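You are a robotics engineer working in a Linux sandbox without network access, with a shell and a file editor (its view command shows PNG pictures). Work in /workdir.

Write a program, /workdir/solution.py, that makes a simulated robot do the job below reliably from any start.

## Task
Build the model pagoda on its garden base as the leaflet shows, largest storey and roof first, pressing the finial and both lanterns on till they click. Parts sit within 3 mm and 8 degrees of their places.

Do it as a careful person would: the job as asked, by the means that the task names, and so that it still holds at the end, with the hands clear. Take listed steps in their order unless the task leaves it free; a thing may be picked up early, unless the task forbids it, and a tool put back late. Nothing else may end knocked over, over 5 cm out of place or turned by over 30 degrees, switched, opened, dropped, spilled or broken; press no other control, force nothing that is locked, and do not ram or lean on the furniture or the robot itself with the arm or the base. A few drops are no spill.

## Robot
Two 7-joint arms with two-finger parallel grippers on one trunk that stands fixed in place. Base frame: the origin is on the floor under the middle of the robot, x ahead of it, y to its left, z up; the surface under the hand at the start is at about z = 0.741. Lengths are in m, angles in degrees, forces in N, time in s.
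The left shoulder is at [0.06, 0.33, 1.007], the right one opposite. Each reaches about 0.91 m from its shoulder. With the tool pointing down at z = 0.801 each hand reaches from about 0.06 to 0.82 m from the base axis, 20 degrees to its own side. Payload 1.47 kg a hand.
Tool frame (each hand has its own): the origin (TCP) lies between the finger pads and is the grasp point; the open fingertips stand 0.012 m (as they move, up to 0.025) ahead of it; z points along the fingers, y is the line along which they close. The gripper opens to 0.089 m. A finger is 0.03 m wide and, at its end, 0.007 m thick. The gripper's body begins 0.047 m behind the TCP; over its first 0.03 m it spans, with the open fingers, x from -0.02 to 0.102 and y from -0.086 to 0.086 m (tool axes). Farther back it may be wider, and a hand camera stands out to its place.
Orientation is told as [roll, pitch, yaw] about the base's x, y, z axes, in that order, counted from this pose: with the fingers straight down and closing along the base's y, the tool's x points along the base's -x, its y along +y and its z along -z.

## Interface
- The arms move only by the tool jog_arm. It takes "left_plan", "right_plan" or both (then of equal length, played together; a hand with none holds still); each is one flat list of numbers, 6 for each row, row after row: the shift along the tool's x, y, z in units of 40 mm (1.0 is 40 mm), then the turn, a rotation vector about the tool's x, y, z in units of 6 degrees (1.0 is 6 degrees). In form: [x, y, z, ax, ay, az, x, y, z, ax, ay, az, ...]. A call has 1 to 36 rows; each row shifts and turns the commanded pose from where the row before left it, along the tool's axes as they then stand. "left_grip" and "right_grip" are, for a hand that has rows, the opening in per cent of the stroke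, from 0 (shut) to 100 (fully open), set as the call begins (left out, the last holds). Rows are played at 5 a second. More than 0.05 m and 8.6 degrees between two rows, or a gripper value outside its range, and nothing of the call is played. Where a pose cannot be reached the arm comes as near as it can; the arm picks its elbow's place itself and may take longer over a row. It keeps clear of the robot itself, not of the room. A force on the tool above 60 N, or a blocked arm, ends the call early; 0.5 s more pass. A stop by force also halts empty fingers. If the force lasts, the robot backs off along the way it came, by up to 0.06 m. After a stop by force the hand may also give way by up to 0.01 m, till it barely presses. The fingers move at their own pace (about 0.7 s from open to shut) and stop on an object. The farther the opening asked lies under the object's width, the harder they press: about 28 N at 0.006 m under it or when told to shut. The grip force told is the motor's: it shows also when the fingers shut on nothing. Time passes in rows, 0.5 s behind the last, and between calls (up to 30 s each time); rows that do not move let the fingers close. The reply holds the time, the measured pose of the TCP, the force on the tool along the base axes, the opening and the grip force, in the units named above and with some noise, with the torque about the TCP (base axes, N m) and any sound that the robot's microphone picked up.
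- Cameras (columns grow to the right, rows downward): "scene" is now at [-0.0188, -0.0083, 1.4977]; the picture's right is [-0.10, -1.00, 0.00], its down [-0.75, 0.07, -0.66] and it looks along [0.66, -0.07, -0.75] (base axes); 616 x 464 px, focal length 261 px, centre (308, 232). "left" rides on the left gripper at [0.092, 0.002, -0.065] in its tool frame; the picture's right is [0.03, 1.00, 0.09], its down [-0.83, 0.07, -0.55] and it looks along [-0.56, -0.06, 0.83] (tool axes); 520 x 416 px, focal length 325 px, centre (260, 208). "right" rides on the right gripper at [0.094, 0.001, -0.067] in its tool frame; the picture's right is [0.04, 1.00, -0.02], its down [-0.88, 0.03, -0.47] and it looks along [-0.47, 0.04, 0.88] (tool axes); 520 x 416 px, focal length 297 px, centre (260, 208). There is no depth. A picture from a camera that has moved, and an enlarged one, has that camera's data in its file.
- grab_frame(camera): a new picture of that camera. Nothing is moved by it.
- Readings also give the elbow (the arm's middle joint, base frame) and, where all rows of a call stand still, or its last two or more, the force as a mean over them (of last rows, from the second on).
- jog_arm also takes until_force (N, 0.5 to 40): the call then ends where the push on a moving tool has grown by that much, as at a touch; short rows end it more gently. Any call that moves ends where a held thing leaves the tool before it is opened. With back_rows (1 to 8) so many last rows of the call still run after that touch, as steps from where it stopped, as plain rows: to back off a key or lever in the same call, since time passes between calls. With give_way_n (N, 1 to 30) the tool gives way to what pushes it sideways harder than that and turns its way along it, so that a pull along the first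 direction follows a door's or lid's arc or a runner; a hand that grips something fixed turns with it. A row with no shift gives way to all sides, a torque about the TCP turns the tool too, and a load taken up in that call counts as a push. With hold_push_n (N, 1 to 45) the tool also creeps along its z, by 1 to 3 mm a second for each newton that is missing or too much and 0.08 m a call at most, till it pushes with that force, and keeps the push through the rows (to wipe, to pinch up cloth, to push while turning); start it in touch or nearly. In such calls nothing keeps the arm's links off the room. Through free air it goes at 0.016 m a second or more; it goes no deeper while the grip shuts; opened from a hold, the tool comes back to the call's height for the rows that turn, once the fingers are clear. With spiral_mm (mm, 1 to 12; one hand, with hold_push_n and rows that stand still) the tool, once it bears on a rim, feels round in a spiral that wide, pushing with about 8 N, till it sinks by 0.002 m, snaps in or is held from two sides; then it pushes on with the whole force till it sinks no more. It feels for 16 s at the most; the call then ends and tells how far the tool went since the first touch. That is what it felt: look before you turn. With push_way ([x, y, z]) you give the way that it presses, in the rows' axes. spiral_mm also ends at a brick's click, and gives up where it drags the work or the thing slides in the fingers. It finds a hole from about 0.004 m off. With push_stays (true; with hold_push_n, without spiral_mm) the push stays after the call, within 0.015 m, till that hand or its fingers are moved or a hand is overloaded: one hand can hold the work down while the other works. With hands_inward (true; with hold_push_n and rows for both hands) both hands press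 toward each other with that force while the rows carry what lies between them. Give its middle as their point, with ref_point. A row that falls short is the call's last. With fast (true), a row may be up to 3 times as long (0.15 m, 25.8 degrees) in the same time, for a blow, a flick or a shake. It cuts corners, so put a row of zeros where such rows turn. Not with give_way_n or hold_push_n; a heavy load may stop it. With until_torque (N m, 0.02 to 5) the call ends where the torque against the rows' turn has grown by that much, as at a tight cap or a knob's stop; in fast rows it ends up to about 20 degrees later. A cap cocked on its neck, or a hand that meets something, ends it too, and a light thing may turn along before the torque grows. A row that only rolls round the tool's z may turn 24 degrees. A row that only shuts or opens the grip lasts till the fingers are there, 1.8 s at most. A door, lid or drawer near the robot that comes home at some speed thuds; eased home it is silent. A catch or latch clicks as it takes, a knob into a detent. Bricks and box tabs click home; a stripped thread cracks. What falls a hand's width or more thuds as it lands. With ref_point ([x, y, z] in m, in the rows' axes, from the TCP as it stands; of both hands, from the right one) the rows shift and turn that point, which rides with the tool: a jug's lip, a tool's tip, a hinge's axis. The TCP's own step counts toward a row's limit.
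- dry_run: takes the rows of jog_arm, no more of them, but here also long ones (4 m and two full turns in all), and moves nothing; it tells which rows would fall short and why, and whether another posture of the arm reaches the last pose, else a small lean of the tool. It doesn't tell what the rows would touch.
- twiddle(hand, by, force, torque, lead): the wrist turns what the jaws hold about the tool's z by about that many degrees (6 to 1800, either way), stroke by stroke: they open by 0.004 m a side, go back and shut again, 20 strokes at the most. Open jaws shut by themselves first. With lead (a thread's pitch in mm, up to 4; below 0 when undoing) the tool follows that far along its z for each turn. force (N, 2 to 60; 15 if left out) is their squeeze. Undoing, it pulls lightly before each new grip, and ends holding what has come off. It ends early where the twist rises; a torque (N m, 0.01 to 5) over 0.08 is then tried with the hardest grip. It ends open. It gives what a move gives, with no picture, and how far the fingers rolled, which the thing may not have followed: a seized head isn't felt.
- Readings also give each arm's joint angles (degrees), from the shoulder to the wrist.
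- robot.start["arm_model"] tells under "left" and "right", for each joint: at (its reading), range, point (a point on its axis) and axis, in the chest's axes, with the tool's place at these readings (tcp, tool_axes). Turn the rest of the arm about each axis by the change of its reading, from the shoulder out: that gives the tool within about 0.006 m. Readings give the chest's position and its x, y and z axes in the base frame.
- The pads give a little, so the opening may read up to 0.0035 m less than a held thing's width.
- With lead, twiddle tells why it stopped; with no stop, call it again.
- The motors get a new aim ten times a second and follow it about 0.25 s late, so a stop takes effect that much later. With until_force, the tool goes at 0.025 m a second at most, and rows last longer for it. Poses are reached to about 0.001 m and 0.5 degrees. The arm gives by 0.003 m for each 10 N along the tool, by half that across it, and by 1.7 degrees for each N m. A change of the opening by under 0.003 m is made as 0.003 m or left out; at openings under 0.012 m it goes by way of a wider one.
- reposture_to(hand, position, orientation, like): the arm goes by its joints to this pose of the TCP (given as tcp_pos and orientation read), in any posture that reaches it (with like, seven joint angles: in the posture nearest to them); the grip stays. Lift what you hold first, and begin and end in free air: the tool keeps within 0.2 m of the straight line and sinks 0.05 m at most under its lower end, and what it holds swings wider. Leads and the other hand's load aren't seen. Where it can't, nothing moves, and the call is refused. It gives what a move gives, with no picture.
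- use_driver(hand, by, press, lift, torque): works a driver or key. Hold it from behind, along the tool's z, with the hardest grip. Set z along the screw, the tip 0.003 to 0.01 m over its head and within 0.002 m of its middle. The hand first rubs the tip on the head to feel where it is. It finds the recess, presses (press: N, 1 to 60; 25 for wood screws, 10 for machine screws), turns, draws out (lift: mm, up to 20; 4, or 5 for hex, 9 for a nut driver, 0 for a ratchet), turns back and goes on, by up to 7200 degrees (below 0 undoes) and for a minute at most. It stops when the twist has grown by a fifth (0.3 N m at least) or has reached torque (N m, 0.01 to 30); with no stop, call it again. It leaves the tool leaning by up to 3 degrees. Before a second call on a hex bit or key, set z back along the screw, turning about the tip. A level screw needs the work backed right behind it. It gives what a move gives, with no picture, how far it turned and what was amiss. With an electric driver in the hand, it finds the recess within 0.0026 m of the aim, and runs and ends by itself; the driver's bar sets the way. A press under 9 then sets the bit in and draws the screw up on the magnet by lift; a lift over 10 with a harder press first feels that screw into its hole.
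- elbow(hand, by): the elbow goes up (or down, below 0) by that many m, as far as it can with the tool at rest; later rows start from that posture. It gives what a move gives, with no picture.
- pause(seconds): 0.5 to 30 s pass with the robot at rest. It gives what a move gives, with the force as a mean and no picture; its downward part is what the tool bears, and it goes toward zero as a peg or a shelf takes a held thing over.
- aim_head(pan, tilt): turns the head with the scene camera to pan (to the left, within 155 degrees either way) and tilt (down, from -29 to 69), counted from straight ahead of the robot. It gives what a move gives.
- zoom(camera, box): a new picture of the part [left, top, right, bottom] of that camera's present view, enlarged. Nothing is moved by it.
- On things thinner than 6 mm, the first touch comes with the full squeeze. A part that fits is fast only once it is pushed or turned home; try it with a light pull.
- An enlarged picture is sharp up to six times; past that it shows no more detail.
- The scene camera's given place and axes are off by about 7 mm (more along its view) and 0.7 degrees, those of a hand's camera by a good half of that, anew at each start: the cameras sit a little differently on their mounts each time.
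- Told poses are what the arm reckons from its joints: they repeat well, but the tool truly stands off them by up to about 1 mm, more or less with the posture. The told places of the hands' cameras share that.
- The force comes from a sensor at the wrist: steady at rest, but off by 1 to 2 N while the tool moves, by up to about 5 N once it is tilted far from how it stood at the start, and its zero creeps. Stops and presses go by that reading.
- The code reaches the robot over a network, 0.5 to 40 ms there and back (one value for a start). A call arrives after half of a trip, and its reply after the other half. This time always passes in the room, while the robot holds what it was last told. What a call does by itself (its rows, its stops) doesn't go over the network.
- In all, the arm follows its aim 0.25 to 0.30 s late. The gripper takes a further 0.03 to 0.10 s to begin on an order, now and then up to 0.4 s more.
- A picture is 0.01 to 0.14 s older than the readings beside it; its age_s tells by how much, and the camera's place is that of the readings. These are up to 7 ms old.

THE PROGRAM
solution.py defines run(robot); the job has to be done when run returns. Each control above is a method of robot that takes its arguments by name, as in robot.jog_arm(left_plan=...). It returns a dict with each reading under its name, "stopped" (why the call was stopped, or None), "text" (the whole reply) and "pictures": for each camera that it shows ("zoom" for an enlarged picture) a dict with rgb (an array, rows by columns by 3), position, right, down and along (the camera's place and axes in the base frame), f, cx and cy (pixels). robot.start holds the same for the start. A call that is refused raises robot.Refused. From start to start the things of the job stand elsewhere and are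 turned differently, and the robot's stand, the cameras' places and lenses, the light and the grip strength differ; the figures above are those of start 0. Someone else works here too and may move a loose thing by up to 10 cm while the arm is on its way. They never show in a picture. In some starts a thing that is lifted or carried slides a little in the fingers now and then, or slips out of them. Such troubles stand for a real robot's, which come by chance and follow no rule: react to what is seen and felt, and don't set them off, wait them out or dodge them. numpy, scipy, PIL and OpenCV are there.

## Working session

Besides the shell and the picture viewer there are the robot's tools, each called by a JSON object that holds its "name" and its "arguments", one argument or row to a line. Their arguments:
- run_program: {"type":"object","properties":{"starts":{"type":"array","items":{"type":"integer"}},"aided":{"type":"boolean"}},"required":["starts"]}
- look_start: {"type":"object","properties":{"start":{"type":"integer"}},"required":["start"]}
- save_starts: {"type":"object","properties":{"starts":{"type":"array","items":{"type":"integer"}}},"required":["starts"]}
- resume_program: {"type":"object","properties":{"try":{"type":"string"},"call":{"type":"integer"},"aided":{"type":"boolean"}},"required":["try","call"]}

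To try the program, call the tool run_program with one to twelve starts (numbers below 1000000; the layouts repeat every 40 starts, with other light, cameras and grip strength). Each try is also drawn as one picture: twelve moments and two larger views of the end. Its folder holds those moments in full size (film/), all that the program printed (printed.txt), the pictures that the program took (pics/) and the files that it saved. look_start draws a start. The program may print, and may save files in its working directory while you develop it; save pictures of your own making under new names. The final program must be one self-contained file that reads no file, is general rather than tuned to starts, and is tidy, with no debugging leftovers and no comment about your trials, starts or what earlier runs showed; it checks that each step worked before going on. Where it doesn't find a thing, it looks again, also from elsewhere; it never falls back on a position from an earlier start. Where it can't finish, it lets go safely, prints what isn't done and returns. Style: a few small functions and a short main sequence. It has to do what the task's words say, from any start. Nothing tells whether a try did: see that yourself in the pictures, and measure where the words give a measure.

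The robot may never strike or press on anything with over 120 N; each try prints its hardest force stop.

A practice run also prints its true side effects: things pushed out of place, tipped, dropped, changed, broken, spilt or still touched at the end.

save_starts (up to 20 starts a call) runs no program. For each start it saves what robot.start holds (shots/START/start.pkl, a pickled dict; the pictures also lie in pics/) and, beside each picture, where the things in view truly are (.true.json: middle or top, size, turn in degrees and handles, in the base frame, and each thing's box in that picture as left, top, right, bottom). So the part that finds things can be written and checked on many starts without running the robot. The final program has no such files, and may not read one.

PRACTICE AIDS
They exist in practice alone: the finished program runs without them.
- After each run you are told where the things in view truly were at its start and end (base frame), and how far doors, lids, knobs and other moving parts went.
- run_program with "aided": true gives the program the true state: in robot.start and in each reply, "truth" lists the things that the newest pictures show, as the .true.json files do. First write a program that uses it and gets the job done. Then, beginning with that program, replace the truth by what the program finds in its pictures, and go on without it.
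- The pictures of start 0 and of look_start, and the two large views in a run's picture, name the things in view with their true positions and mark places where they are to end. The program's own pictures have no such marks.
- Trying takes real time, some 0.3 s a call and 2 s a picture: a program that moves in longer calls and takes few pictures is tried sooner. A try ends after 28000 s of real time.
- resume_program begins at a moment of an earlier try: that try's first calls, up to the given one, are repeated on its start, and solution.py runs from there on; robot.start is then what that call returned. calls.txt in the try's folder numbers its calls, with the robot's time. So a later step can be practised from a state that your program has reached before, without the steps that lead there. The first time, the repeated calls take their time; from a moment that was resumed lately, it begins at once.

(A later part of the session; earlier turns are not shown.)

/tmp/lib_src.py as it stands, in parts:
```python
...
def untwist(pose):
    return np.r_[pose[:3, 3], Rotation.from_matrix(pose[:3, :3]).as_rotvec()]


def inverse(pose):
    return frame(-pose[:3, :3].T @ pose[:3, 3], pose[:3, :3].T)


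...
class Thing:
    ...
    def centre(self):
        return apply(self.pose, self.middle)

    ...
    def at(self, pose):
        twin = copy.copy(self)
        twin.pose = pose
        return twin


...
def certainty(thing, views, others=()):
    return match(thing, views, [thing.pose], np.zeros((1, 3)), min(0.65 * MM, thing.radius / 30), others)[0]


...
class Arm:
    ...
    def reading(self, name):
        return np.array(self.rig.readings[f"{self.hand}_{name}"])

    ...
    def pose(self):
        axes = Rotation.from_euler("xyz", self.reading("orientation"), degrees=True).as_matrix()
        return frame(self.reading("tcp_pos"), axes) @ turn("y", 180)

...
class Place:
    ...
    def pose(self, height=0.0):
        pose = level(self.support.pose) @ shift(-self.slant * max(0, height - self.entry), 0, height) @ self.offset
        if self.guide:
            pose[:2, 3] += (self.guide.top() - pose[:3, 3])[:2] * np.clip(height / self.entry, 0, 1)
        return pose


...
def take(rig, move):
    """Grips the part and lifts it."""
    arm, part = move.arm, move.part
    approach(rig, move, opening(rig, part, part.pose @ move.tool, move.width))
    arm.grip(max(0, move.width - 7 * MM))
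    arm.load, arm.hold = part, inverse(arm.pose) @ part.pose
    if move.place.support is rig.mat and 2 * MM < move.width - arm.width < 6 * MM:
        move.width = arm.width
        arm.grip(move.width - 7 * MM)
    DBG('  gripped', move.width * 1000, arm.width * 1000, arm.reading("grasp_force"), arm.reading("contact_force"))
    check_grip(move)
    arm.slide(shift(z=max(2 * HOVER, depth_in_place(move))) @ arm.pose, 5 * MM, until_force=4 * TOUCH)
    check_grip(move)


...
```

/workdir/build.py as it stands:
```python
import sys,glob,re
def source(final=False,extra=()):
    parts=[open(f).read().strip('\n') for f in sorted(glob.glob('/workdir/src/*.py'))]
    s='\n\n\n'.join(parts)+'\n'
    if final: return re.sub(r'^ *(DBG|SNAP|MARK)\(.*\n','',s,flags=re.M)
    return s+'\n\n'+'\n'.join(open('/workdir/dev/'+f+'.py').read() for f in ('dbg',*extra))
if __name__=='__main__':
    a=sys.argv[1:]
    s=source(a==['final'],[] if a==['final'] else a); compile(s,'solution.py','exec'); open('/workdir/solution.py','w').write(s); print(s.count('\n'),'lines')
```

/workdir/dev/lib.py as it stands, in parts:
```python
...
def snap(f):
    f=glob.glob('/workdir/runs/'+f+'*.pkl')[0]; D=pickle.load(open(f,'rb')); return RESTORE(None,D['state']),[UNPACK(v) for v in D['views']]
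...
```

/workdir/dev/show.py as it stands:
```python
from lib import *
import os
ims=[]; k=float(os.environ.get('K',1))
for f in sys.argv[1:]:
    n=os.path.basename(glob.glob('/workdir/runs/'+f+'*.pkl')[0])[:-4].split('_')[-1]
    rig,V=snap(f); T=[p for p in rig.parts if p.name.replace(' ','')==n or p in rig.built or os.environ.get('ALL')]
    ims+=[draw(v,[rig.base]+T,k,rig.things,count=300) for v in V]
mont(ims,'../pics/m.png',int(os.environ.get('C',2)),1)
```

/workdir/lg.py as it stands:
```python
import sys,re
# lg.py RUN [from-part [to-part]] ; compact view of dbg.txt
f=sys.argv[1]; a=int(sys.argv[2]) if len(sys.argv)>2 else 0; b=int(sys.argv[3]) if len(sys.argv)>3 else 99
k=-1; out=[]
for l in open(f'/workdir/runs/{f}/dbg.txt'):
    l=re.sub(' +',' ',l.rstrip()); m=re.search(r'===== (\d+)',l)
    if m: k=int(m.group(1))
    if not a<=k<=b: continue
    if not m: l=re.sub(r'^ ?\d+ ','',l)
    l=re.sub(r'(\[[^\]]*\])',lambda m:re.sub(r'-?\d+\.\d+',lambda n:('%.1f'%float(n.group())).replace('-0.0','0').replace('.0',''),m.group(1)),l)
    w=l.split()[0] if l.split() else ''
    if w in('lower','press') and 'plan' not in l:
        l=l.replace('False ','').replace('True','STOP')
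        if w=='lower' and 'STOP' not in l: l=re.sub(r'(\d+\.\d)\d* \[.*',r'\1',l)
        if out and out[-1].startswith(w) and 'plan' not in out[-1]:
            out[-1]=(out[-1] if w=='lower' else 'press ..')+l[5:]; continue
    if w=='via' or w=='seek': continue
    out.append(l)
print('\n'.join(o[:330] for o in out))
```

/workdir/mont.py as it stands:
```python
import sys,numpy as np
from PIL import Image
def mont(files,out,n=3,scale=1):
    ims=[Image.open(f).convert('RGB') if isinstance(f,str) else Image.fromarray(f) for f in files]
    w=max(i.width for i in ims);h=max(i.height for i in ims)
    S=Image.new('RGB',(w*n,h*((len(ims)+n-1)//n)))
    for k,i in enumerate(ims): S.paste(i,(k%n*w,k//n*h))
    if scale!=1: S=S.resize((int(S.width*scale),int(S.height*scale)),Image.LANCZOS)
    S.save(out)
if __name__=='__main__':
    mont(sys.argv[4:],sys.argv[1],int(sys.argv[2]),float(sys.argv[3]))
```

View /workdir/pics/m.png

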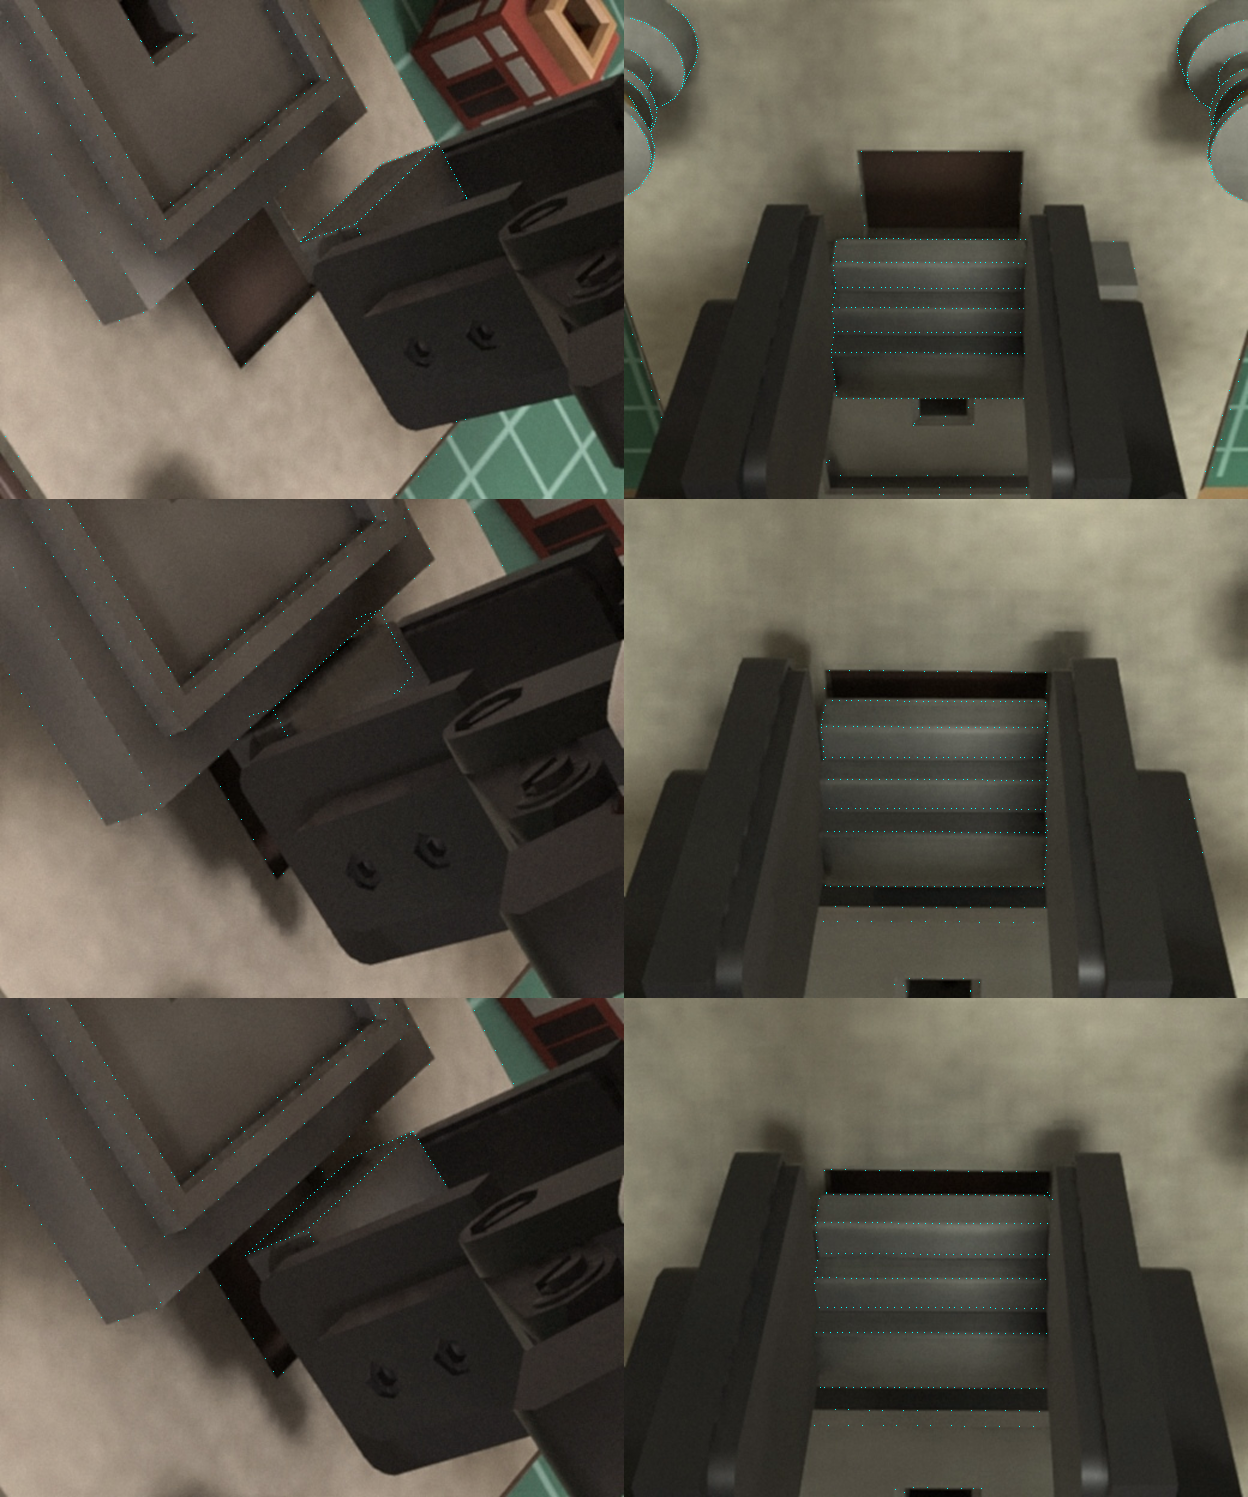

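```bash
cd /workdir/dev && grep -n "def settle" -A8 ../src/g_survey.py; cat > w1.py <<'E'
from lib import *
import os
for run in sorted(glob.glob('../runs/03[36]_start*')):
    fs=sorted(glob.glob(run+'/s[0-9]*.pkl')); prev=None
    for f in fs:
        if '_watch_' not in f or 'pillar' in f: prev=None; continue
        try: rig,V=snap(f[8:-4])
        except Exception as e: prev=None; continue
        arm=[a for a in rig.arms if a.load]
        if not arm: prev=None; continue
        arm=arm[0]; part=arm.load
        if prev is not None:
            b=part.at(arm.pose@prev); d=np.linalg.norm(b.centre()-part.centre())*1000
            if d>1.0:
                print(f[8:-4],'%.1f'%d,np.round(untwist(inverse(arm.pose)@part.pose@inverse(b.pose)@arm.pose)*np.repeat([1000,57.3],3),1),'both %.2f %.2f'%(certainty(b,V,rig.things),certainty(part,V,rig.things)),'own %.2f %.2f'%(certainty(b,V[-1:],rig.things),certainty(part,V[-1:],rig.things)))
        prev=arm.hold
E
timeout 560 python3 w1.py
```

```text
51:def settle(rig, part, views, spreads=(3, 3, 3, 6, 6, 6), without=(), pivot=None):
52-    """Fits a part to the views and tells how well they bear it out."""
53-    others = [thing for thing in rig.things if thing not in without]
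54-    pivot = frame(part.centre()) if pivot is None else pivot
55-    return certainty(part, fit([(part, pivot, spreads)], views, others), others)
56-
57-
58-def guess(rig, part, views, spot, without=()):
59-    """The score and the pose at which the views best show a part resting near a spot."""
```

```bash
cd /workdir/dev && cat lib.py | head -60; grep -n "def SNAP" -A16 *.py | head -40; grep -n "def STATE" -A22 *.py | cut -c1-260 | head -40
```

```text
import sys,json,pickle,glob,time
sys.path.insert(0,'/workdir')
from mont import mont
from build import source
open('/tmp/lib_src.py','w').write(source())
exec(compile(source(),'/tmp/lib_src.py','exec'))
np.set_printoptions(precision=3,suppress=True,linewidth=170)
def picture(f):
    d=json.load(open(f.replace('.png','.json'))); d['rgb']=cv2.imread(f)[...,::-1].copy(); return d
def pview(f,corr=np.eye(4),white=150.):
    p=picture(f); return View(p['rgb'],camera_pose(p)@corr,p['f'],np.array([p['cx'],p['cy']])-.5,np.ones(3)*white,np.zeros((0,4,3)))
def draw(view,things,k=1,others=(),col=(0,255,255),count=1200,img=None):
    img=cv2.resize(view.rgb,None,fx=k,fy=k,interpolation=cv2.INTER_CUBIC if k>=1 else cv2.INTER_AREA) if img is None else img
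    for t in things:
        if t.pose is None: continue
        p,_=outline(view,t,covers_of(view,t,others),count)
        for u,v in (view.project(apply(t.pose,p))+.5)*k-.5: img[int(round(v)),int(round(u))]=col
    return img
class Fake:
    class Refused(Exception): pass
    def __init__(s,n): s.start=pickle.load(open(f'/workdir/shots/{n%40}/start.pkl','rb'))
def set_arm(arm,pose,width=None):
    q,ok=arm.kinematics.solve([pose]); R=arm.rig.readings; h=arm.hand
    R[h+'_tcp_pos']=pose[:3,3]; R[h+'_orientation']=Rotation.from_matrix((pose@turn('y',180))[:3,:3]).as_euler('xyz',degrees=True); R[h+'_joint angles']=q[0]
    if width is not None: R[h+'_width']=width
def snap(f):
    f=glob.glob('/workdir/runs/'+f+'*.pkl')[0]; D=pickle.load(open(f,'rb')); return RESTORE(None,D['state']),[UNPACK(v) for v in D['views']]
def six(T): return untwist(T)*np.repeat([1000,57.3],3)
dbg.py:40:def SNAP(name,views,things,rig):
dbg.py-41-    if not SNAPPING[0]: return
dbg.py-42-    _N[0]+=1; n='s%03d_%s_%s'%(_N[0],name,things[-1].name.replace(' ',''))
dbg.py-43-    cv2.imwrite(n+'.jpg',np.hstack([OVERLAY(v,things,rig.things) for v in views])[...,::-1],[1,96])
dbg.py-44-    SAVE(n,dict(state=STATE(rig),views=[dict(PACK(v),jpg=cv2.imencode('.jpg',v.rgb,[1,97])[1]) for v in views]))
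dbg.py:27:def STATE(rig):
dbg.py-28-    return dict(calls=_N[1],snaps=_N[0],readings={k:v for k,v in rig.readings.items() if k not in('pictures','truth')},first={c.name:{**c.first,'rgb':np.shape(c.first['rgb'])} for c in [rig.head]+[a.camera for a in rig.arms]},
dbg.py-29-      cams=[(c.correction,c.green,c.grey_by_green) for c in [rig.head]+[a.camera for a in rig.arms]],arms=[(a.mount,a.aim) for a in rig.arms],scale=rig.base.mm/MM,poses=[t.pose for t in rig.things],built=[rig.parts.index(p) for p in rig.built])
dbg.py-30-def RESTORE(robot,S):
dbg.py-31-    class R: start={**S['readings'],'pictures':{n:{**p,'rgb':np.zeros(p['rgb'],np.uint8)} for n,p in S['first'].items()}}
dbg.py-32-    rig=Rig(R); rig.robot=robot; _N[:]=S['snaps'],S['calls']
dbg.py-33-    for c,v in zip([rig.head]+[a.camera for a in rig.arms],S['cams']): c.correction,c.green,c.grey_by_green=v
dbg.py-34-    for a,v in zip(rig.arms,S['arms']): a.mount,a.aim=v
dbg.py-35-    furnish(rig,S['poses'][3],S['scale'])
dbg.py-36-    for t,p in zip(rig.things,S['poses']): t.pose=p
dbg.py-37-    rig.built=[rig.parts[k] for k in S['built']]
dbg.py-38-    return rig
dbg.py-39-SNAPPING=[False]
dbg.py-40-def SNAP(name,views,things,rig):
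dbg.py-41-    if not SNAPPING[0]: return
dbg.py-42-    _N[0]+=1; n='s%03d_%s_%s'%(_N[0],name,things[-1].name.replace(' ',''))
dbg.py-43-    cv2.imwrite(n+'.jpg',np.hstack([OVERLAY(v,things,rig.things) for v in views])[...,::-1],[1,96])
dbg.py-44-    SAVE(n,dict(state=STATE(rig),views=[dict(PACK(v),jpg=cv2.imencode('.jpg',v.rgb,[1,97])[1]) for v in views]))
```

```bash
cd /workdir/dev && cat > w1.py <<'E'
from lib import *
import os
n=0
for run in sorted(glob.glob('../runs/036_start*')):
    fs=sorted(glob.glob(run+'/s[0-9]*.pkl')); prev=None
    for f in fs:
        if '_watch_' not in f or 'pillar' in f: prev=None; continue
        rig,V=snap(f[8:-4])
        part=[p for p in rig.parts if p.name.replace(' ','')==f[:-4].split('_')[-1]][0]
        arm=[a for a in rig.arms if a.reading('grasp_force')>15 and a.width>0.003]
        if not arm: prev=None; continue
        arm=arm[0]
        if prev is not None:
            n+=1
            b=part.at(arm.pose@prev); d=np.linalg.norm(b.centre()-part.centre())*1000
            if d>1.2:
                print(f[17:-4],'%.1f'%d,np.round(untwist(inverse(arm.pose)@part.pose@inverse(b.pose)@arm.pose)*np.repeat([1000,57.3],3),1),'both %.2f %.2f'%(certainty(b,V,rig.things),certainty(part,V,rig.things)),'own %.2f %.2f'%(certainty(b,V[-1:],rig.things),certainty(part,V[-1:],rig.things)))
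        prev=inverse(arm.pose)@part.pose
print(n)
E
timeout 570 python3 w1.py
```

```text
14/s089_watch_ringedspire 3.2 [-2.3 -0.   2.6 -0.   0.9 -0. ] both 0.32 0.37 own 0.40 0.39
16/s087_watch_ringedspire 3.4 [-2.4 -0.2  2.6 -0.   0.4 -0. ] both 0.34 0.40 own 0.42 0.44
20/s031_watch_roof1 1.2 [-0.6  0.6 -1.   0.7 -0.1 -0. ] both 0.42 0.48 own 0.39 0.48
28/s029_watch_stair 3.2 [ 0.6 -0.8  2.3  1.   2.1  1.3] both 0.40 0.35 own 0.31 0.32
28/s030_watch_stair 3.1 [-0.5  0.  -2.2 -1.3 -2.7 -2.2] both 0.26 0.32 own 0.25 0.32
33/s030_watch_roof1 1.7 [-0.7  0.5 -1.5 -0.2  0.1 -0. ] both 0.51 0.57 own 0.40 0.48
34/s024_watch_stair 1.8 [ 1.2  0.3 -1.4  0.4 -0.   0.3] both 0.36 0.33 own 0.35 0.36
34/s025_watch_stair 1.9 [-1.2 -0.3  1.3 -1.2 -0.3 -1.2] both 0.32 0.35 own 0.35 0.35
34/s026_watch_stair 1.7 [ 1.2  0.1 -1.1  0.4  0.2  0.4] both 0.34 0.30 own 0.34 0.33
35/s028_watch_stair 3.2 [-1.4 -0.5  2.5  0.1 -1.8 -0. ] both 0.38 0.45 own 0.32 0.42
35/s029_watch_stair 3.0 [ 1.2  0.3 -2.4 -0.   2.2  0.2] both 0.41 0.45 own 0.42 0.39
35/s030_watch_stair 2.7 [-2.4 -0.3  1.5 -0.2  0.5 -0.4] both 0.41 0.38 own 0.36 0.35
35/s038_watch_stair 3.3 [-1.7 -0.4  2.2  0.2 -2.2 -0. ] both 0.47 0.40 own 0.38 0.37
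35/s109_watch_ringedspire 3.9 [-2.4 -0.2  3.3 -0.1  0.9 -0. ] both 0.28 0.39 own 0.33 0.39
35/s110_watch_ringedspire 3.6 [ 2.5  0.  -3.   0.1 -0.9  0.1] both 0.29 0.38 own 0.36 0.38
210
```

```bash
cd /workdir && for s in 14 16 35; do echo "--- $s"; python3 lg.py 036_start$s 15 15 | grep  "watch\|lower\|move\|jump" | cut -c1-250 | sed 's/support.*tip/tip/' | head -12; done; cd dev; K=1.1 C=2 python3 show.py 036_start16/s086 036_start16/s087
```

```text
--- 14
move ringed spire right 1.302 tool <9.2 -0.0 47.2 y180.0 t160.0> to <675.8 -105.6 986.0 y-153.6 t0.0>
watch 0.404 off [0.4 1.3 26.9 -0.6 -0.7 0] moved [1.2 0.6 -1.1 0.8 -0.6 0.3] tip [676.1 -105.8 1033.8]
watch 0.361 off [0.6 0.5 2.3 0.2 0.9 0] moved [-2.3 0 2.6 0 0.9 0] tip [676.1 -105.8 1033.8]
watch 0.377 off [0.1 0.9 5 0 0.3 0] moved [-0.1 0.1 -0.1 -0.1 0.1 0] tip [676.1 -105.8 1033.8]
lower [-0.1 0.8] 2.5 [-0.6 0] 1.2
watch 0.355 off [0.5 1 -0.1 0 -0.1 0] moved [-0.6 -1.3 -0.1 -0.1 -0.1 0] tip [675.8 -106.3 1034.1]
--- 16
move ringed spire right 1.753 tool <4.6 8.0 47.4 y-120.0 t160.0> to <724.6 -121.3 979.7 y115.5 t0.0>
watch 0.421 off [1.1 -1.3 25.9 0.1 -0.8 0.1] moved [1.3 -1.1 -1 0.5 -0.3 0.2] tip [721 -118.8 1026.8]
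watch 0.422 off [1.1 0.6 2.7 -0.5 0.2 0.1] moved [-2.4 -0.2 2.6 -0.1 0.4 0] tip [721 -118.8 1026.8]
watch 0.414 off [-0.3 -0.1 5.4 -0.2 0 0] moved [0.1 0 -0.1 0.1 0.1 0] tip [721 -118.8 1026.8]
lower STOP [-0.4 -1] 45.238 [-0.8 1 1.6] STOP [0.1 -0.2] 45.065 [-0.7 0.8 1.8] STOP [0.6 0.3] 45.094 [-1 0.4 1.5] STOP [-0.6 1] 45.223 [-0.9 0.7 1.6]
watch 0.409 off [-1.3 1.4 7.4 0.4 0.2 0.1] moved [-0.1 0.5 -0.1 -0.1 0 0] tip [721 -118.8 1026.8]
watch 0.401 off [-0.2 -0.1 5 0.2 -0.2 -0.4] moved [0.1 0.2 0.2 -0.1 -0.1 0] tip [721 -118.8 1026.8]
lower STOP [-0.1 -0.1] 45.070 [-0.7 0.7 1.7] STOP [-0.1 -1.5] 45.070 [-1.1 0.7 1.5]
lower STOP [0.6 -1.1] 44.924 [-0.6 0.4 1.2]
lower STOP [1.2 -0.1] 44.907 [-0.9 0.4 1.4] STOP [0.3 1.8] 45.216 [-0.6 0.7 1.6] STOP [0.1 0.5] 44.951 [-0.9 0.4 1.7] STOP [-1.7 -0.3] 45.223 [-0.9 0.3 1.2]
watch 0.410 off [-2.2 0.1 8.2 0.2 -0.1 0.1] moved [0.1 0.4 -0.2 -0.1 0 -0.1] tip [721 -118.8 1026.8]
watch 0.419 off [0.1 0 4.3 0.2 0 0.1] moved [0.2 0.2 0 0.1 0.1 0] tip [721 -118.8 1026.8]
--- 35
move ringed spire right 1.415 tool <9.2 -0.0 46.7 y180.0 t160.0> to <680.8 -5.3 960.9 y-124.5 t0.0>
watch 0.401 off [0.3 0 25.9 0 -0.4 0.1] moved [0.3 -0.2 -1.1 -0.1 -0.2 0] tip [681.2 -5.1 1008.5]
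watch 0.390 off [0.3 0.2 1.5 0.2 1.1 0] moved [-2.4 -0.2 3.3 -0.1 0.9 0] tip [681.2 -5.1 1008.5]
watch 0.386 off [-1.1 -0.4 9.1 -0.2 -0.5 0] moved [2.5 0.1 -3 0.1 -0.9 0.1] tip [681.2 -5.1 1008.5]
watch 0.385 off [-0.6 0 5.6 0 0.1 0.1] moved [-0.2 -0.1 -0.2 -0.1 -0.1 0] tip [681.2 -5.1 1008.5]
lower [0.4 -0.1] 1.7
watch 0.382 off [0 -0.3 0 0 -0.2 0.1] moved [0.1 0.5 0 -0.2 0.1 0] tip [681.1 -4.9 1008.1]
```

View /workdir/pics/m.png

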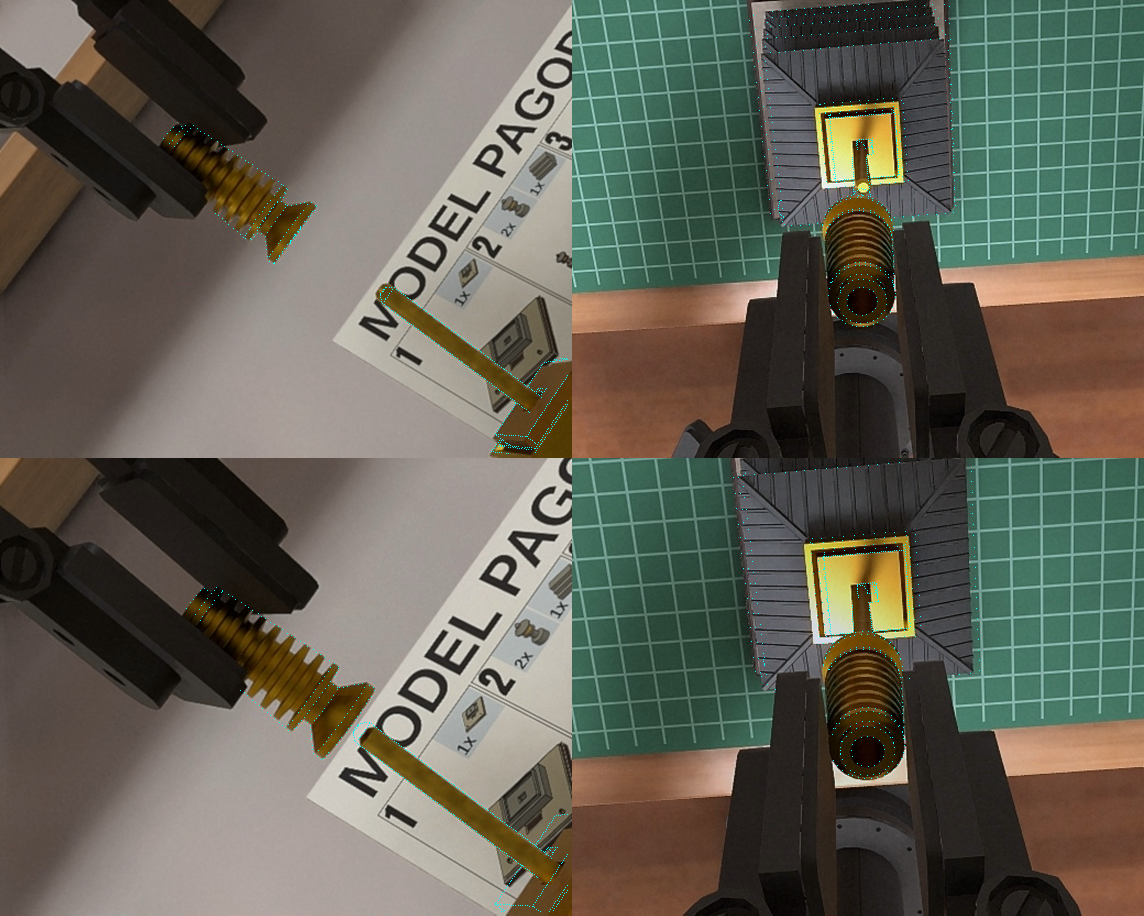

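```bash
cd /workdir && grep VERDICT runs/03[36]_start*/dbg.txt | cut -c6-170 | sed 's/\/dbg.txt:[ 0-9]*VERDICT//' ; python3 lg.py 036_start16 13 14 | grep  "watch\|lower\|move\|jump\|~~\|!!" | cut -c1-250 | sed 's/support.*tip/tip/' | head -30
```

```text
033_start15 [0.67 0.31 -0.60 0.00 -0.37] worst [1.00 0.61 2.72 0.00 1.00] unseen []
033_start16 [0.13 -0.02 0.96 0.00 -0.36] worst [0.37 0.43 0.45 0.00 0.36] unseen [4 6 8 10 12 14 15 16]
033_start17 [1.61 -0.22 -0.97 0.00 0.04] worst [1.00 1.00 1.85 0.00 0.04] unseen []
033_start19 [0.67 -0.38 -0.24 0.00 -0.04] worst [0.43 1.00 2.08 0.00 1.00] unseen []
033_start20 [-0.56 -0.68 0.54 0.00 0.44] worst [1.32 1.30 0.57 0.00 2.00] unseen [1 15 16]
033_start21 [0.94 0.36 -0.54 0.00 -0.32] worst [1.00 1.00 1.94 0.00 0.32] unseen []
033_start22 [0.33 0.13 0.56 0.00 0.00] worst [1.15 1.23 3.12 0.00 0.75] unseen []
033_start24 [1.33 1.01 -0.38 0.00 -0.41] worst [1.34 1.00 2.55 0.00 1.00] unseen []
033_start25 [0.49 -0.35 0.56 0.00 0.00] worst [0.50 0.55 0.69 0.00 0.53] unseen [4 6 8 10 12 14 15 16]
033_start26 [-0.71 -0.03 -0.13 0.00 -0.15] worst [0.77 0.22 0.62 0.00 0.15] unseen [4 6 8 10 12 14 15 16]
033_start27 [-0.48 0.44 1.69 0.00 0.00] worst [1.24 6.99 3.38 12.00 1.58] unseen [3 8 10 12 14 15 16]
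036_start14 [-0.62 -0.24 -1.09 0.00 -0.09] worst [1.00 0.59 1.70 0.00 0.09] unseen [3]
036_start16 [0.24 -0.57 0.12 0.00 0.21] worst [1.00 1.49 1.32 0.00 1.00] unseen [3]
036_start20 [0.52 0.23 0.64 0.00 -0.58] worst [1.02 0.44 0.74 0.00 1.00] unseen [3]
036_start25 [1.01 1.15 -1.02 0.00 -0.50] worst [0.74 1.55 1.69 0.00 1.00] unseen [3]
036_start26 [-0.02 0.82 -0.02 0.00 0.64] worst [1.00 0.69 0.76 0.00 1.00] unseen [3]
036_start27 [0.36 -0.48 0.89 0.00 0.00] worst [0.94 1.27 0.68 0.00 0.56] unseen [3]
036_start28 [0.25 0.68 -0.59 0.00 -0.16] worst [1.06 0.98 1.72 0.00 1.00] unseen [3]
036_start30 [0.38 0.08 -0.68 0.00 -0.13] worst [1.00 0.50 1.48 0.00 0.13] unseen [3]
036_start32 [-0.22 0.10 -0.78 0.00 0.00] worst [0.52 0.97 1.27 0.00 0.80] unseen [3]
036_start33 [-0.42 -1.29 0.99 0.00 0.42] worst [0.46 1.00 1.03 0.00 1.00] unseen [14 15 16]
036_start34 [-0.24 0.07 -0.93 0.00 -0.68] worst [2.00 1.03 1.22 0.00 1.00] unseen [14 15 16]
036_start35 [0.30 -0.08 -1.36 0.00 -0.13] worst [1.00 0.70 1.98 0.00 1.00] unseen [3]
move pillar right 0.529 tool <0.0 6.8 252.1 y-90.0 t140.0> to <722.8 -118.4 762.2 y114.8 t0.0>
watch 0.547 off [-0.2 -1.3 25.3 0.2 0.1 -0.3] moved [1.6 0.1 1.2 0 -0.2 0] tip [724.7 -120.9 962.6]
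watch 0.536 off [0.5 0.5 5.4 0.3 0 -0.3] moved [0.4 -0.1 0.4 0 -0.2 0] tip [724.7 -120.9 962.6]
~~ 865 jog_arm pagoda storey [-1. 2. 0.] pagoda roof [-1. 3. 0.] pagoda storey [-1. 3. 0.] pagoda roof [-1. 4. 0.] 6
lower STOP [2.3 -1.7] 47.689 [-0.2 0.5 0.8] STOP [0.6 -2.4] 8.706 [-0.5 0.4 1] [1.1 -2.5] 2.2
watch 0.508 off [-1.7 0.2 2.7 -0.3 0.1 -0.3] moved [-1.4 -3.7 2.7 0 -0.1 0] tip [724.7 -120.9 962.6]
move spire block right 4.143 tool <-0.7 0.0 31.0 y0.0 t160.0> to <724.6 -121.0 968.2 y-4.5 t0.0>
watch 0.521 off [-0.7 1.1 24 0.1 0.5 0.1] moved [-0.7 -1.2 -0.1 0.1 -0.4 -0.1] tip [722 -117.3 1026.8]
watch 0.524 off [-0.1 0.2 4.7 0 -0.1 0.3] moved [0 0 0.4 0 0.1 -0.2] tip [722 -117.3 1026.8]
~~ 930 jog_arm pagoda roof [ 0. -2. 0.] pagoda storey [ 1. -2. 0.] pagoda roof [ 1. -2. 0.] pagoda storey [ 1. -3. 0.] 7
lower [0.3 -1.5] 6.6
watch 0.362 off [0.1 -0.2 0 -0.2 0.1 0] moved [0.1 0.9 0 -0.1 0.2 -0.3] tip [721 -118.8 1026.8]
```

```bash
cd /workdir && for r in runs/03[36]_start*; do n=${r#runs/}; echo "$n $(python3 lg.py $n 13 13 | grep '^lower\|~~' | head -5 | sed 's/\[[^]]*\] STOP/S/g; s/jog_arm//; s/pagoda//g' | cut -c1-150 | tr '\n' '|' | cut -c1-330)"; done
```

```text
033_start14 
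033_start15 lower [1.9 0.1] 2.3|
033_start16 
033_start17 lower [1.4 -1.4] 1.3|
033_start19 ~~ 1188   storey [2. 0. 0.]  roof [2. 0. 0.] 2|lower STOP [-1.4 2.3] 47.172 [-0.4 -0.1 -0.1] [-0.5 2.5] 2.8 [-2.2 0.5] 3.0|~~ 1195   roof [-2. -1. 0.] 1|lower [0.2 -0.1] 0.9|
033_start20 lower [-1.5 0.5] 2.5|
033_start21 ~~ 912   storey [-1. 2. 0.]  roof [0. 2. 0.] 2|~~ 914   roof [ 1. -2. 0.] 1|lower STOP [-0.6 1.6] 9.198 [-0.9 0 0.2] [0.6 0.8] 1.6|
033_start22 lower [0.6 0.4] 2.1|
033_start24 lower [-0.3 0.7] 1.5|
033_start25 
033_start26 
033_start27 
036_start14 lower [0.9 -0.3] 0.9|
036_start16 ~~ 865   storey [-1. 2. 0.]  roof [-1. 3. 0.]  storey [-1. 3. 0.]  roof [-1. 4. 0.] 6|lower STOP [2.3 -1.7] 47.689 S [0.6 -2.4] 8.706 [-0.5 0.4 1] [1.1 -2.5] 2.2|
036_start20 lower [-1 1] 2.8 [1.3 0.4] 3.2 [1.9 1.2] 2.6|
036_start25 lower [2.1 0.8] 1.1|
036_start26 ~~ 850   storey [2. 0. 0.] 1|lower [1.8 -0.6] 2.4|
036_start27 lower [0.3 -0.7] 1.4|
036_start28 lower [1.1 0.2] 0.4|
036_start30 ~~ 815   storey [2. 1. 0.] 1|lower [1.1 -0.3] 0.3|
036_start32 ~~ 1143   storey [-1. -2. 0.] 1|~~ 1144   roof [-2. -1. 0.] 1|lower [-0.9 -0.3] 0.9|
036_start33 lower STOP [0.8 -0.8] 80.711 S [0.6 -1] 44.811 [-0.3 -0.5 0.3] [0.7 0.5] 1.5|lower [-1.8 1.5] 0.5|~~ 949   roof [ 2. -1. 0.] 1|lower [-1.3 -0.7] 1.4|lower [-0.9 -0.9] 1.1|
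036_start34 
036_start35 lower [-0.7 1.6] 2.1|
```

```bash
cd /workdir && for r in runs/03[36]_start*; do n=${r#runs/}; echo "$n $(python3 lg.py $n 2 2 | grep '^lower\|~~\|^watch' | sed 's/\[[^]]*\] STOP/S/g; s/jog_arm//; s/pagoda//g; s/ moved.*//; s/watch [0-9.]* off \[\([^ ]* [^ ]* [^ ]*\).*/w \1/' | tail -n +2| cut -c1-150 | tr '\n' '|' | cut -c1-260)"; done
```

```text
033_start14 
033_start15 w -0.9 -0.9 4.7|lower STOP [-0.5 -0.2] 3.809 S [0.6 -0.1] 4.077 S [-0.4 0.3] 4.109 [-0.6 -0.1 0.6] [0.2 -0.4] 1.5|w 0.2 0.2 0.3|
033_start16 w 0.2 0.5 4.3|lower [0.1 -0.1] 1.1|w 0.3 -0.1 -0.6|
033_start17 w -0.3 0.8 3.3|w -0.7 -1 4.9|lower STOP [-0.7 -0.3] 3.035 [0.4 -0.1 1] [1 0.1] 1.0|w 1.2 0.3 -0.6|
033_start19 w -0.9 -0.5 3.5|w 0 0.3 7.4|w 1.2 -0.8 4.4|w -3.6 0.2 25.9|w -0.1 0.9 5.3|lower STOP [-0.2 -0.1] 3.983 S [1.1 0] 4.159 S [-0.5 0.8] 4.083 S [0.4 -0.7] 4.159 [-0.2 0 0.6]|w -1 -1.7 6.8|w -2.7 -0.6 5.3|lower STOP [-0.3 0.1] 4.075 S [0.8 -0.4] 4.075 S [0.5 1] 4.2
033_start20 w -0.4 -0.2 4|lower STOP [-0.6 -0.2] 3.134 [-0.3 -0.5 1] [1.3 -0.1] 0.8|w 1.4 0.2 -0.4|
033_start21 w -0.8 -1.1 4.1|w -0.5 -0.5 4.8|lower [-0.3 -0.2] 2.8 [0.8 0.4] 2.8 [-0.1 0.9] 3.0 [0.7 0.3] 2.8|w -0.6 -0.1 6.5|w -1.3 -0.2 3.8|lower STOP [-0.6 -0.2] 3.392 [0 0.3 0.7] [1.1 -0.1] 0.1|w 1.1 -0.7 -0.5|
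033_start22 w -0.5 0.8 5.3|w -0.3 0.1 5.8|lower STOP [0 0.2] 3.024 S [0.5 -0.4] 3.024 S [0 0.5] 3.125 S [-0.2 0] 3.124 [0.2 -0.3 0.2]|w -1.2 0.1 8.8|w -0.6 -0.3 4|lower STOP [-0.3 -0.1] 3.184 [0.5 -0.4 0.4] [0.7 -0.2] 1.2|w 0.1 -0.2 0.3|
033_start24 w -0.1 0.4 5|lower [-0.3 -0.2] 0.3|w -0.3 -0.4 0.4|
033_start25 w 0.4 -1.4 4|lower STOP [-0.3 0] 3.397 [-1.3 0.6 -0.4] [0.9 0.4] 3.2 STOP [-0.2 0.1] 3.376 S [-0.5 -0.1] 3.297 [-0.9 1.1 -0.7]|w -0.6 0.7 8.1|w -1.1 0 5.4|lower STOP [0 0.2] 3.247 S [1.4 -0.5] 3.447 S [-0.1 1] 3.543 S [-0.4 1.1] 3.347 S [-1.3 -0.1] 3.627 S [-0
033_start26 w 0.7 1.1 4.1|lower STOP [-0.1 0.3] 3.304 [0.1 0.2 -0.4] [0.6 0.4] 3.1 [-0.1 1.2] 3.2 STOP [0 -0.4] 3.291 [-0.1 0.6 -0.2]|w -0.3 -1.1 8.5|w -1.3 0.7 4|lower STOP [0.1 0.2] 2.882 [-0.1 0.6 0.1] [0.2 0.1] 1.0|w 0.2 -0.6 -0.3|
033_start27 w -0.9 0 4|lower [-0.6 0.3] 1.4|w -2.5 -0.1 -1.6|
036_start14 w -1 -0.1 5.8|lower [-0.3 -0.1] 0.7|w -0.1 -0.2 0.4|
036_start16 w -0.8 -0.5 5|lower [-0.3 -0.2] 0.9|w -0.2 -0.4 0.2|
036_start20 w -0.2 -0.3 5.4|lower [0.5 0.3] 1.0|w 0.3 -0.1 0.2|
036_start25 w 0.1 0.3 5.2|lower [0 -0.2] 1.4|w 0.1 0.2 0.3|
036_start26 w -1 0 4.8|lower [0 -0.2] 1.4|w -0.3 0.5 0.3|
036_start27 w -0.2 0.3 5.3|lower [-0.1 -0.2] 0.6|w -0.2 -0.6 0.3|
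036_start28 w -1.1 -0.5 4.1|lower STOP [-0.5 0.4] 4.267 S [0.6 -1.1] 4.176 S [0.1 1.3] 4.202 S [-0.5 -0.8] 4.376 [-0.2 0.5 -0.5]|w -1 -0.9 7.7|w -2.7 -1.5 2.1|w 0.6 0.8 6.9|w -0.5 0.4 4.7|lower STOP [-0.6 0.2] 3.731 [-0.2 0 -0.2] [0.6 -0.8] 1.5|w 0.6 -0.6 0.1|
036_start30 w -0.4 -1 4|lower [-0.2 -0.2] 0.4|w -0.2 -0.5 0.1|
036_start32 ~~ 367  stone stair [ 1. 14. 0.] 1|~~ 368  stone stair [ 0. -2. 2.] 1|~~ 369  stone stair [ 0. 1. -2.] 1|~~ 391  stone stair [ -1. -15. 0.] 1|w -2.9 0.1 24.7|w -1.1 0.3 4.3|lower [-0.1 0.6] 2.3 STOP [0.1 0.7] 2.132 [0.2 0.2 0.1]|w 0.4 0.4 0.7|
036_start33 w -0.3 0.6 5.5|lower [-0.1 0] 1.9|w 0 0.1 0.1|
036_start34 w 0.3 0.5 6.7|w -3.1 0 2.8|w 0.3 0.1 6|w -4.4 0.3 25.2|w -1.1 0.1 5.5|lower [0.1 -0.1] 1.4|w -0.1 -0.2 0.1|
036_start35 w 2.2 0.2 3|w -3.2 0.2 7.2|w 1.7 -0.6 3.6|w -4 0.4 25.4|w 2.3 -0.5 3.4|w -0.7 -0.7 5.2|lower [0.4 -0.4] 2.0|w -2.2 -0.2 2.1|w -3.4 -0.4 25.1|w -0.8 0.2 4.2|lower STOP [-0.7 0.2] 3.749 [1.1 0 0.8] [0.4 -0.2] 0.7|w 0.6 -0.4 0.2|
```

```bash
cd /workdir && python3 lg.py 036_start33 1 1 | grep -v "presence" | cut -c1-220 | sed 's/support.*//' | head -24; echo; python3 lg.py 036_start32 0 16 | grep "=====\|TROUBLE\|~~\|nudge \|^move\|!!" | cut -c1-150 | head -70
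```

```text
 469 ===== 1 right lantern call 168 t 224.900
inspect right lantern 0.477 <674.8 -359.0 755.7 y-82.4 t85.7>
plan right lantern 2.265 [inf 1.9] [0.4 0.4]
move right lantern right 2.265 tool <-21.1 0.0 29.8 y0.0 t110.0> to <555.9 -6.4 768.3 y36.3 t0.0>
hover 0.298 <675.4 -358.2 755.5 y-82.4 t85.7> <678.5 -387.0 817.4 y-82.5 t164.1>
down [0.3 0.1 -0.1 -1.1 -3.7 2.1]
gripped 19.385 19.200 16.5000 [-0.3 -0.1 0.2]
watch 0.490 off [0.3 0 25.4 0.4 -0.1 -0.1] moved [0 -0.3 0.2 0.1 0.1 0.2] 
watch 0.451 off [0 -0.1 5.1 0 0.3 0] moved [0.5 0.1 0.1 0 -0.1 0] 
lower [-0.5 0.3] 1.9
watch 0.486 off [-0.3 -0.1 1.4 0.1 0 0] moved [0.3 -0.3 1.4 0.2 -0.1 0] 
press plan 1 [30 0 0] 0.002
hover 0.415 <554.5 -6.6 769.6 y36.3 t0.1> <556.2 -6.9 855.9 y30.0 t179.8>
down [-0.1 0.3 -0.2 -0.1 -3.7 -0.2]
press .. [-0.7 0 6.2] [0.1 -0.6 12.3]
!! 239 jog_arm [[heard snap]] None
~~ 240 jog_arm stone lantern [-1. 0. 4.] stone lantern [-1. 0. 4.] 2
!! 241 jog_arm [] stopped in row 5 (right hand): the held thing left the tool; the commanded pose is now the measured one
~~ 241 jog_arm stone lantern [-1. 0. -5.] stone lantern [-1. 0. -5.] 2

 358 ===== 0 left lantern call 110 t 125.300
move left lantern right 0.416 tool <1.1 -1.9 40.3 y120.0 t170.0> to <516.4 -37.2 763.1 y-94.2 t0.0>
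!! 167 jog_arm [[heard snap]] None
 490 ===== 1 right lantern call 169 t 223.300
move right lantern right 6.978 tool <-24.3 0.0 27.9 y180.0 t110.0> to <613.3 -353.2 758.2 y175.8 t86.0>
TROUBLE the right arm finds no free way
move right lantern right 6.459 tool <-21.6 -0.0 31.3 y180.0 t100.0> to <613.3 -353.2 758.2 y175.8 t86.0>
move right lantern right 1.983 tool <-22.0 0.0 35.1 y180.0 t140.0> to <509.3 -133.1 763.1 y-124.2 t0.0>
!! 301 jog_arm [[heard snap]] None
 900 ===== 2 stair call 303 t 460.500
nudge stair 2.066 <648.0 -425.7 776.9 y-163.3 t144.5> [-3.3 -44.9 0]
nudge stair 2.270 <651.3 -475.2 774.8 y87.5 t145.5> [-3.3 -44.9 0]
~~ 349 jog_arm stone stair [ 1. -6. -4.] 1
nudge stair 10.375 <644.4 -534.5 769.1 y-77.1 t147.5> [1.3 17.9 0]
~~ 367 jog_arm stone stair [ 1. 14. 0.] 1
~~ 368 jog_arm stone stair [ 0. -2. 2.] 1
~~ 369 jog_arm stone stair [ 0. 1. -2.] 1
nudge stair 4.450 <649.8 -470.3 772.7 y-92.7 t141.7> [-1.3 -17.9 0]
~~ 391 jog_arm stone stair [ -1. -15. 0.] 1
nudge stair 2.340 <651.4 -482.4 773.8 y86.6 t151.7> [-4.6 -62.8 0]
TROUBLE there is no room to grip the stair
TROUBLE there is no room to grip the stair
move stair right 4.900 tool <0.1 13.1 30.8 y90.5 t158.2> to <528.9 -427.2 749.7 y145.8 t0.0>
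move stair right 4.517 tool <-3.6 0.0 31.2 y0.0 t170.0> to <546.7 -87.6 758.8 y-4.2 t0.0>
1618 ===== 3 storey 1 call 550 t 932.800
move storey 1 right 0.632 tool <0.0 -0.0 38.9 y-90.0 t180.0> to <594.2 -91.1 774.7 y85.8 t0.0>
!! 568 jog_arm [] stopped in row 6 (right hand): the held thing left the tool; the commanded pose is now the measured one
~~ 568 jog_arm pagoda storey [ 2. -11. 0.] 1
TROUBLE the fingers do not hold the storey 1 as they should
move storey 1 right 0.456 tool <0.0 0.0 37.9 y0.0 t180.0> to <594.2 -91.1 774.7 y-4.2 t0.0>
1771 ===== 4 roof 1 call 688 t 1053.100
move roof 1 left 0.786 tool <0.0 -0.0 33.2 y-90.0 t180.0> to <594.3 -91.2 807.0 y85.7 t0.0>
1827 ===== 5 storey 2 call 727 t 1092.100
move storey 2 right 0.677 tool <0.0 0.0 38.2 y0.0 t180.0> to <594.8 -91.3 818.8 y-4.4 t0.0>
1900 ===== 6 roof 2 call 777 t 1146.100
move roof 2 left 0.842 tool <0.0 -0.0 33.9 y-90.0 t180.0> to <594.6 -91.3 844.8 y85.7 t0.0>
1959 ===== 7 storey 3 call 817 t 1187.400
move storey 3 right 0.698 tool <0.0 0.0 38.8 y0.0 t180.0> to <595.0 -91.3 856.3 y-4.5 t0.0>
2028 ===== 8 roof 3 call 864 t 1241.200
move roof 3 right 1.058 tool <-0.0 0.0 35.5 y90.0 t180.0> to <595.2 -91.0 882.2 y-94.6 t0.0>
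2105 ===== 9 storey 4 call 915 t 1298.100
move storey 4 right 0.707 tool <0.0 -0.0 39.2 y-90.0 t180.0> to <595.2 -91.0 893.7 y85.3 t0.0>
2189 ===== 10 roof 4 call 963 t 1354.100
move roof 4 right 0.913 tool <0.0 0.0 36.0 y0.0 t180.0> to <595.4 -90.4 919.7 y-4.8 t0.0>
2255 ===== 11 storey 5 call 1007 t 1401.300
move storey 5 right 1.293 tool <-0.7 -0.0 39.9 y180.0 t170.0> to <595.8 -90.5 931.3 y174.9 t0.0>
2316 ===== 12 roof 5 call 1047 t 1447.500
move roof 5 left 3.799 tool <0.0 -4.7 40.5 y-90.0 t160.0> to <596.1 -90.7 957.2 y174.8 t0.0>
2377 ===== 13 pillar call 1093 t 1498.400
move pillar right 0.458 tool <-1.5 -2.5 251.8 y60.0 t160.0> to <594.2 -91.1 763.1 y-34.2 t0.0>
~~ 1143 jog_arm pagoda storey [-1. -2. 0.] 1
~~ 1144 jog_arm pagoda roof [-2. -1. 0.] 1
2558 ===== 14 spire block call 1169 t 1617.500
move spire block right 1.697 tool <0.0 0.0 28.7 y0.0 t180.0> to <595.9 -91.0 968.8 y-5.2 t0.0>
!! 1188 jog_arm [] stopped in row 10 (right hand): the held thing left the tool; the commanded pose is now the measured one
~~ 1188 jog_arm spire block [5. 0. 0.] 1
TROUBLE the fingers do not hold the spire block as they should
move spire block right 1.712 tool <0.0 0.0 29.7 y0.0 t180.0> to <595.9 -91.0 968.8 y-5.2 t0.0>
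2703 ===== 15 ringed spire call 1269 t 1709.500
move ringed spire right 1.403 tool <0.0 -0.0 51.0 y-120.0 t180.0> to <595.1 -91.5 978.8 y115.3 t0.0>
2785 ===== 16 finial call 1320 t 1772.500
move finial right 4.504 tool <-21.9 0.0 16.3 y180.0 t90.0> to <594.2 -91.8 1019.3 y-64.6 t0.0>
~~ 1388 jog_arm spire finial [2. 0. 0.] 1
!! 1394 jog_arm [[heard snap]] None
~~ 1394 jog_arm spire finial [-1. 0. -2.] 1
!! 1395 jog_arm [] stopped in row 9 (right hand): the held thing left the tool; the commanded pose is now the measured one
```

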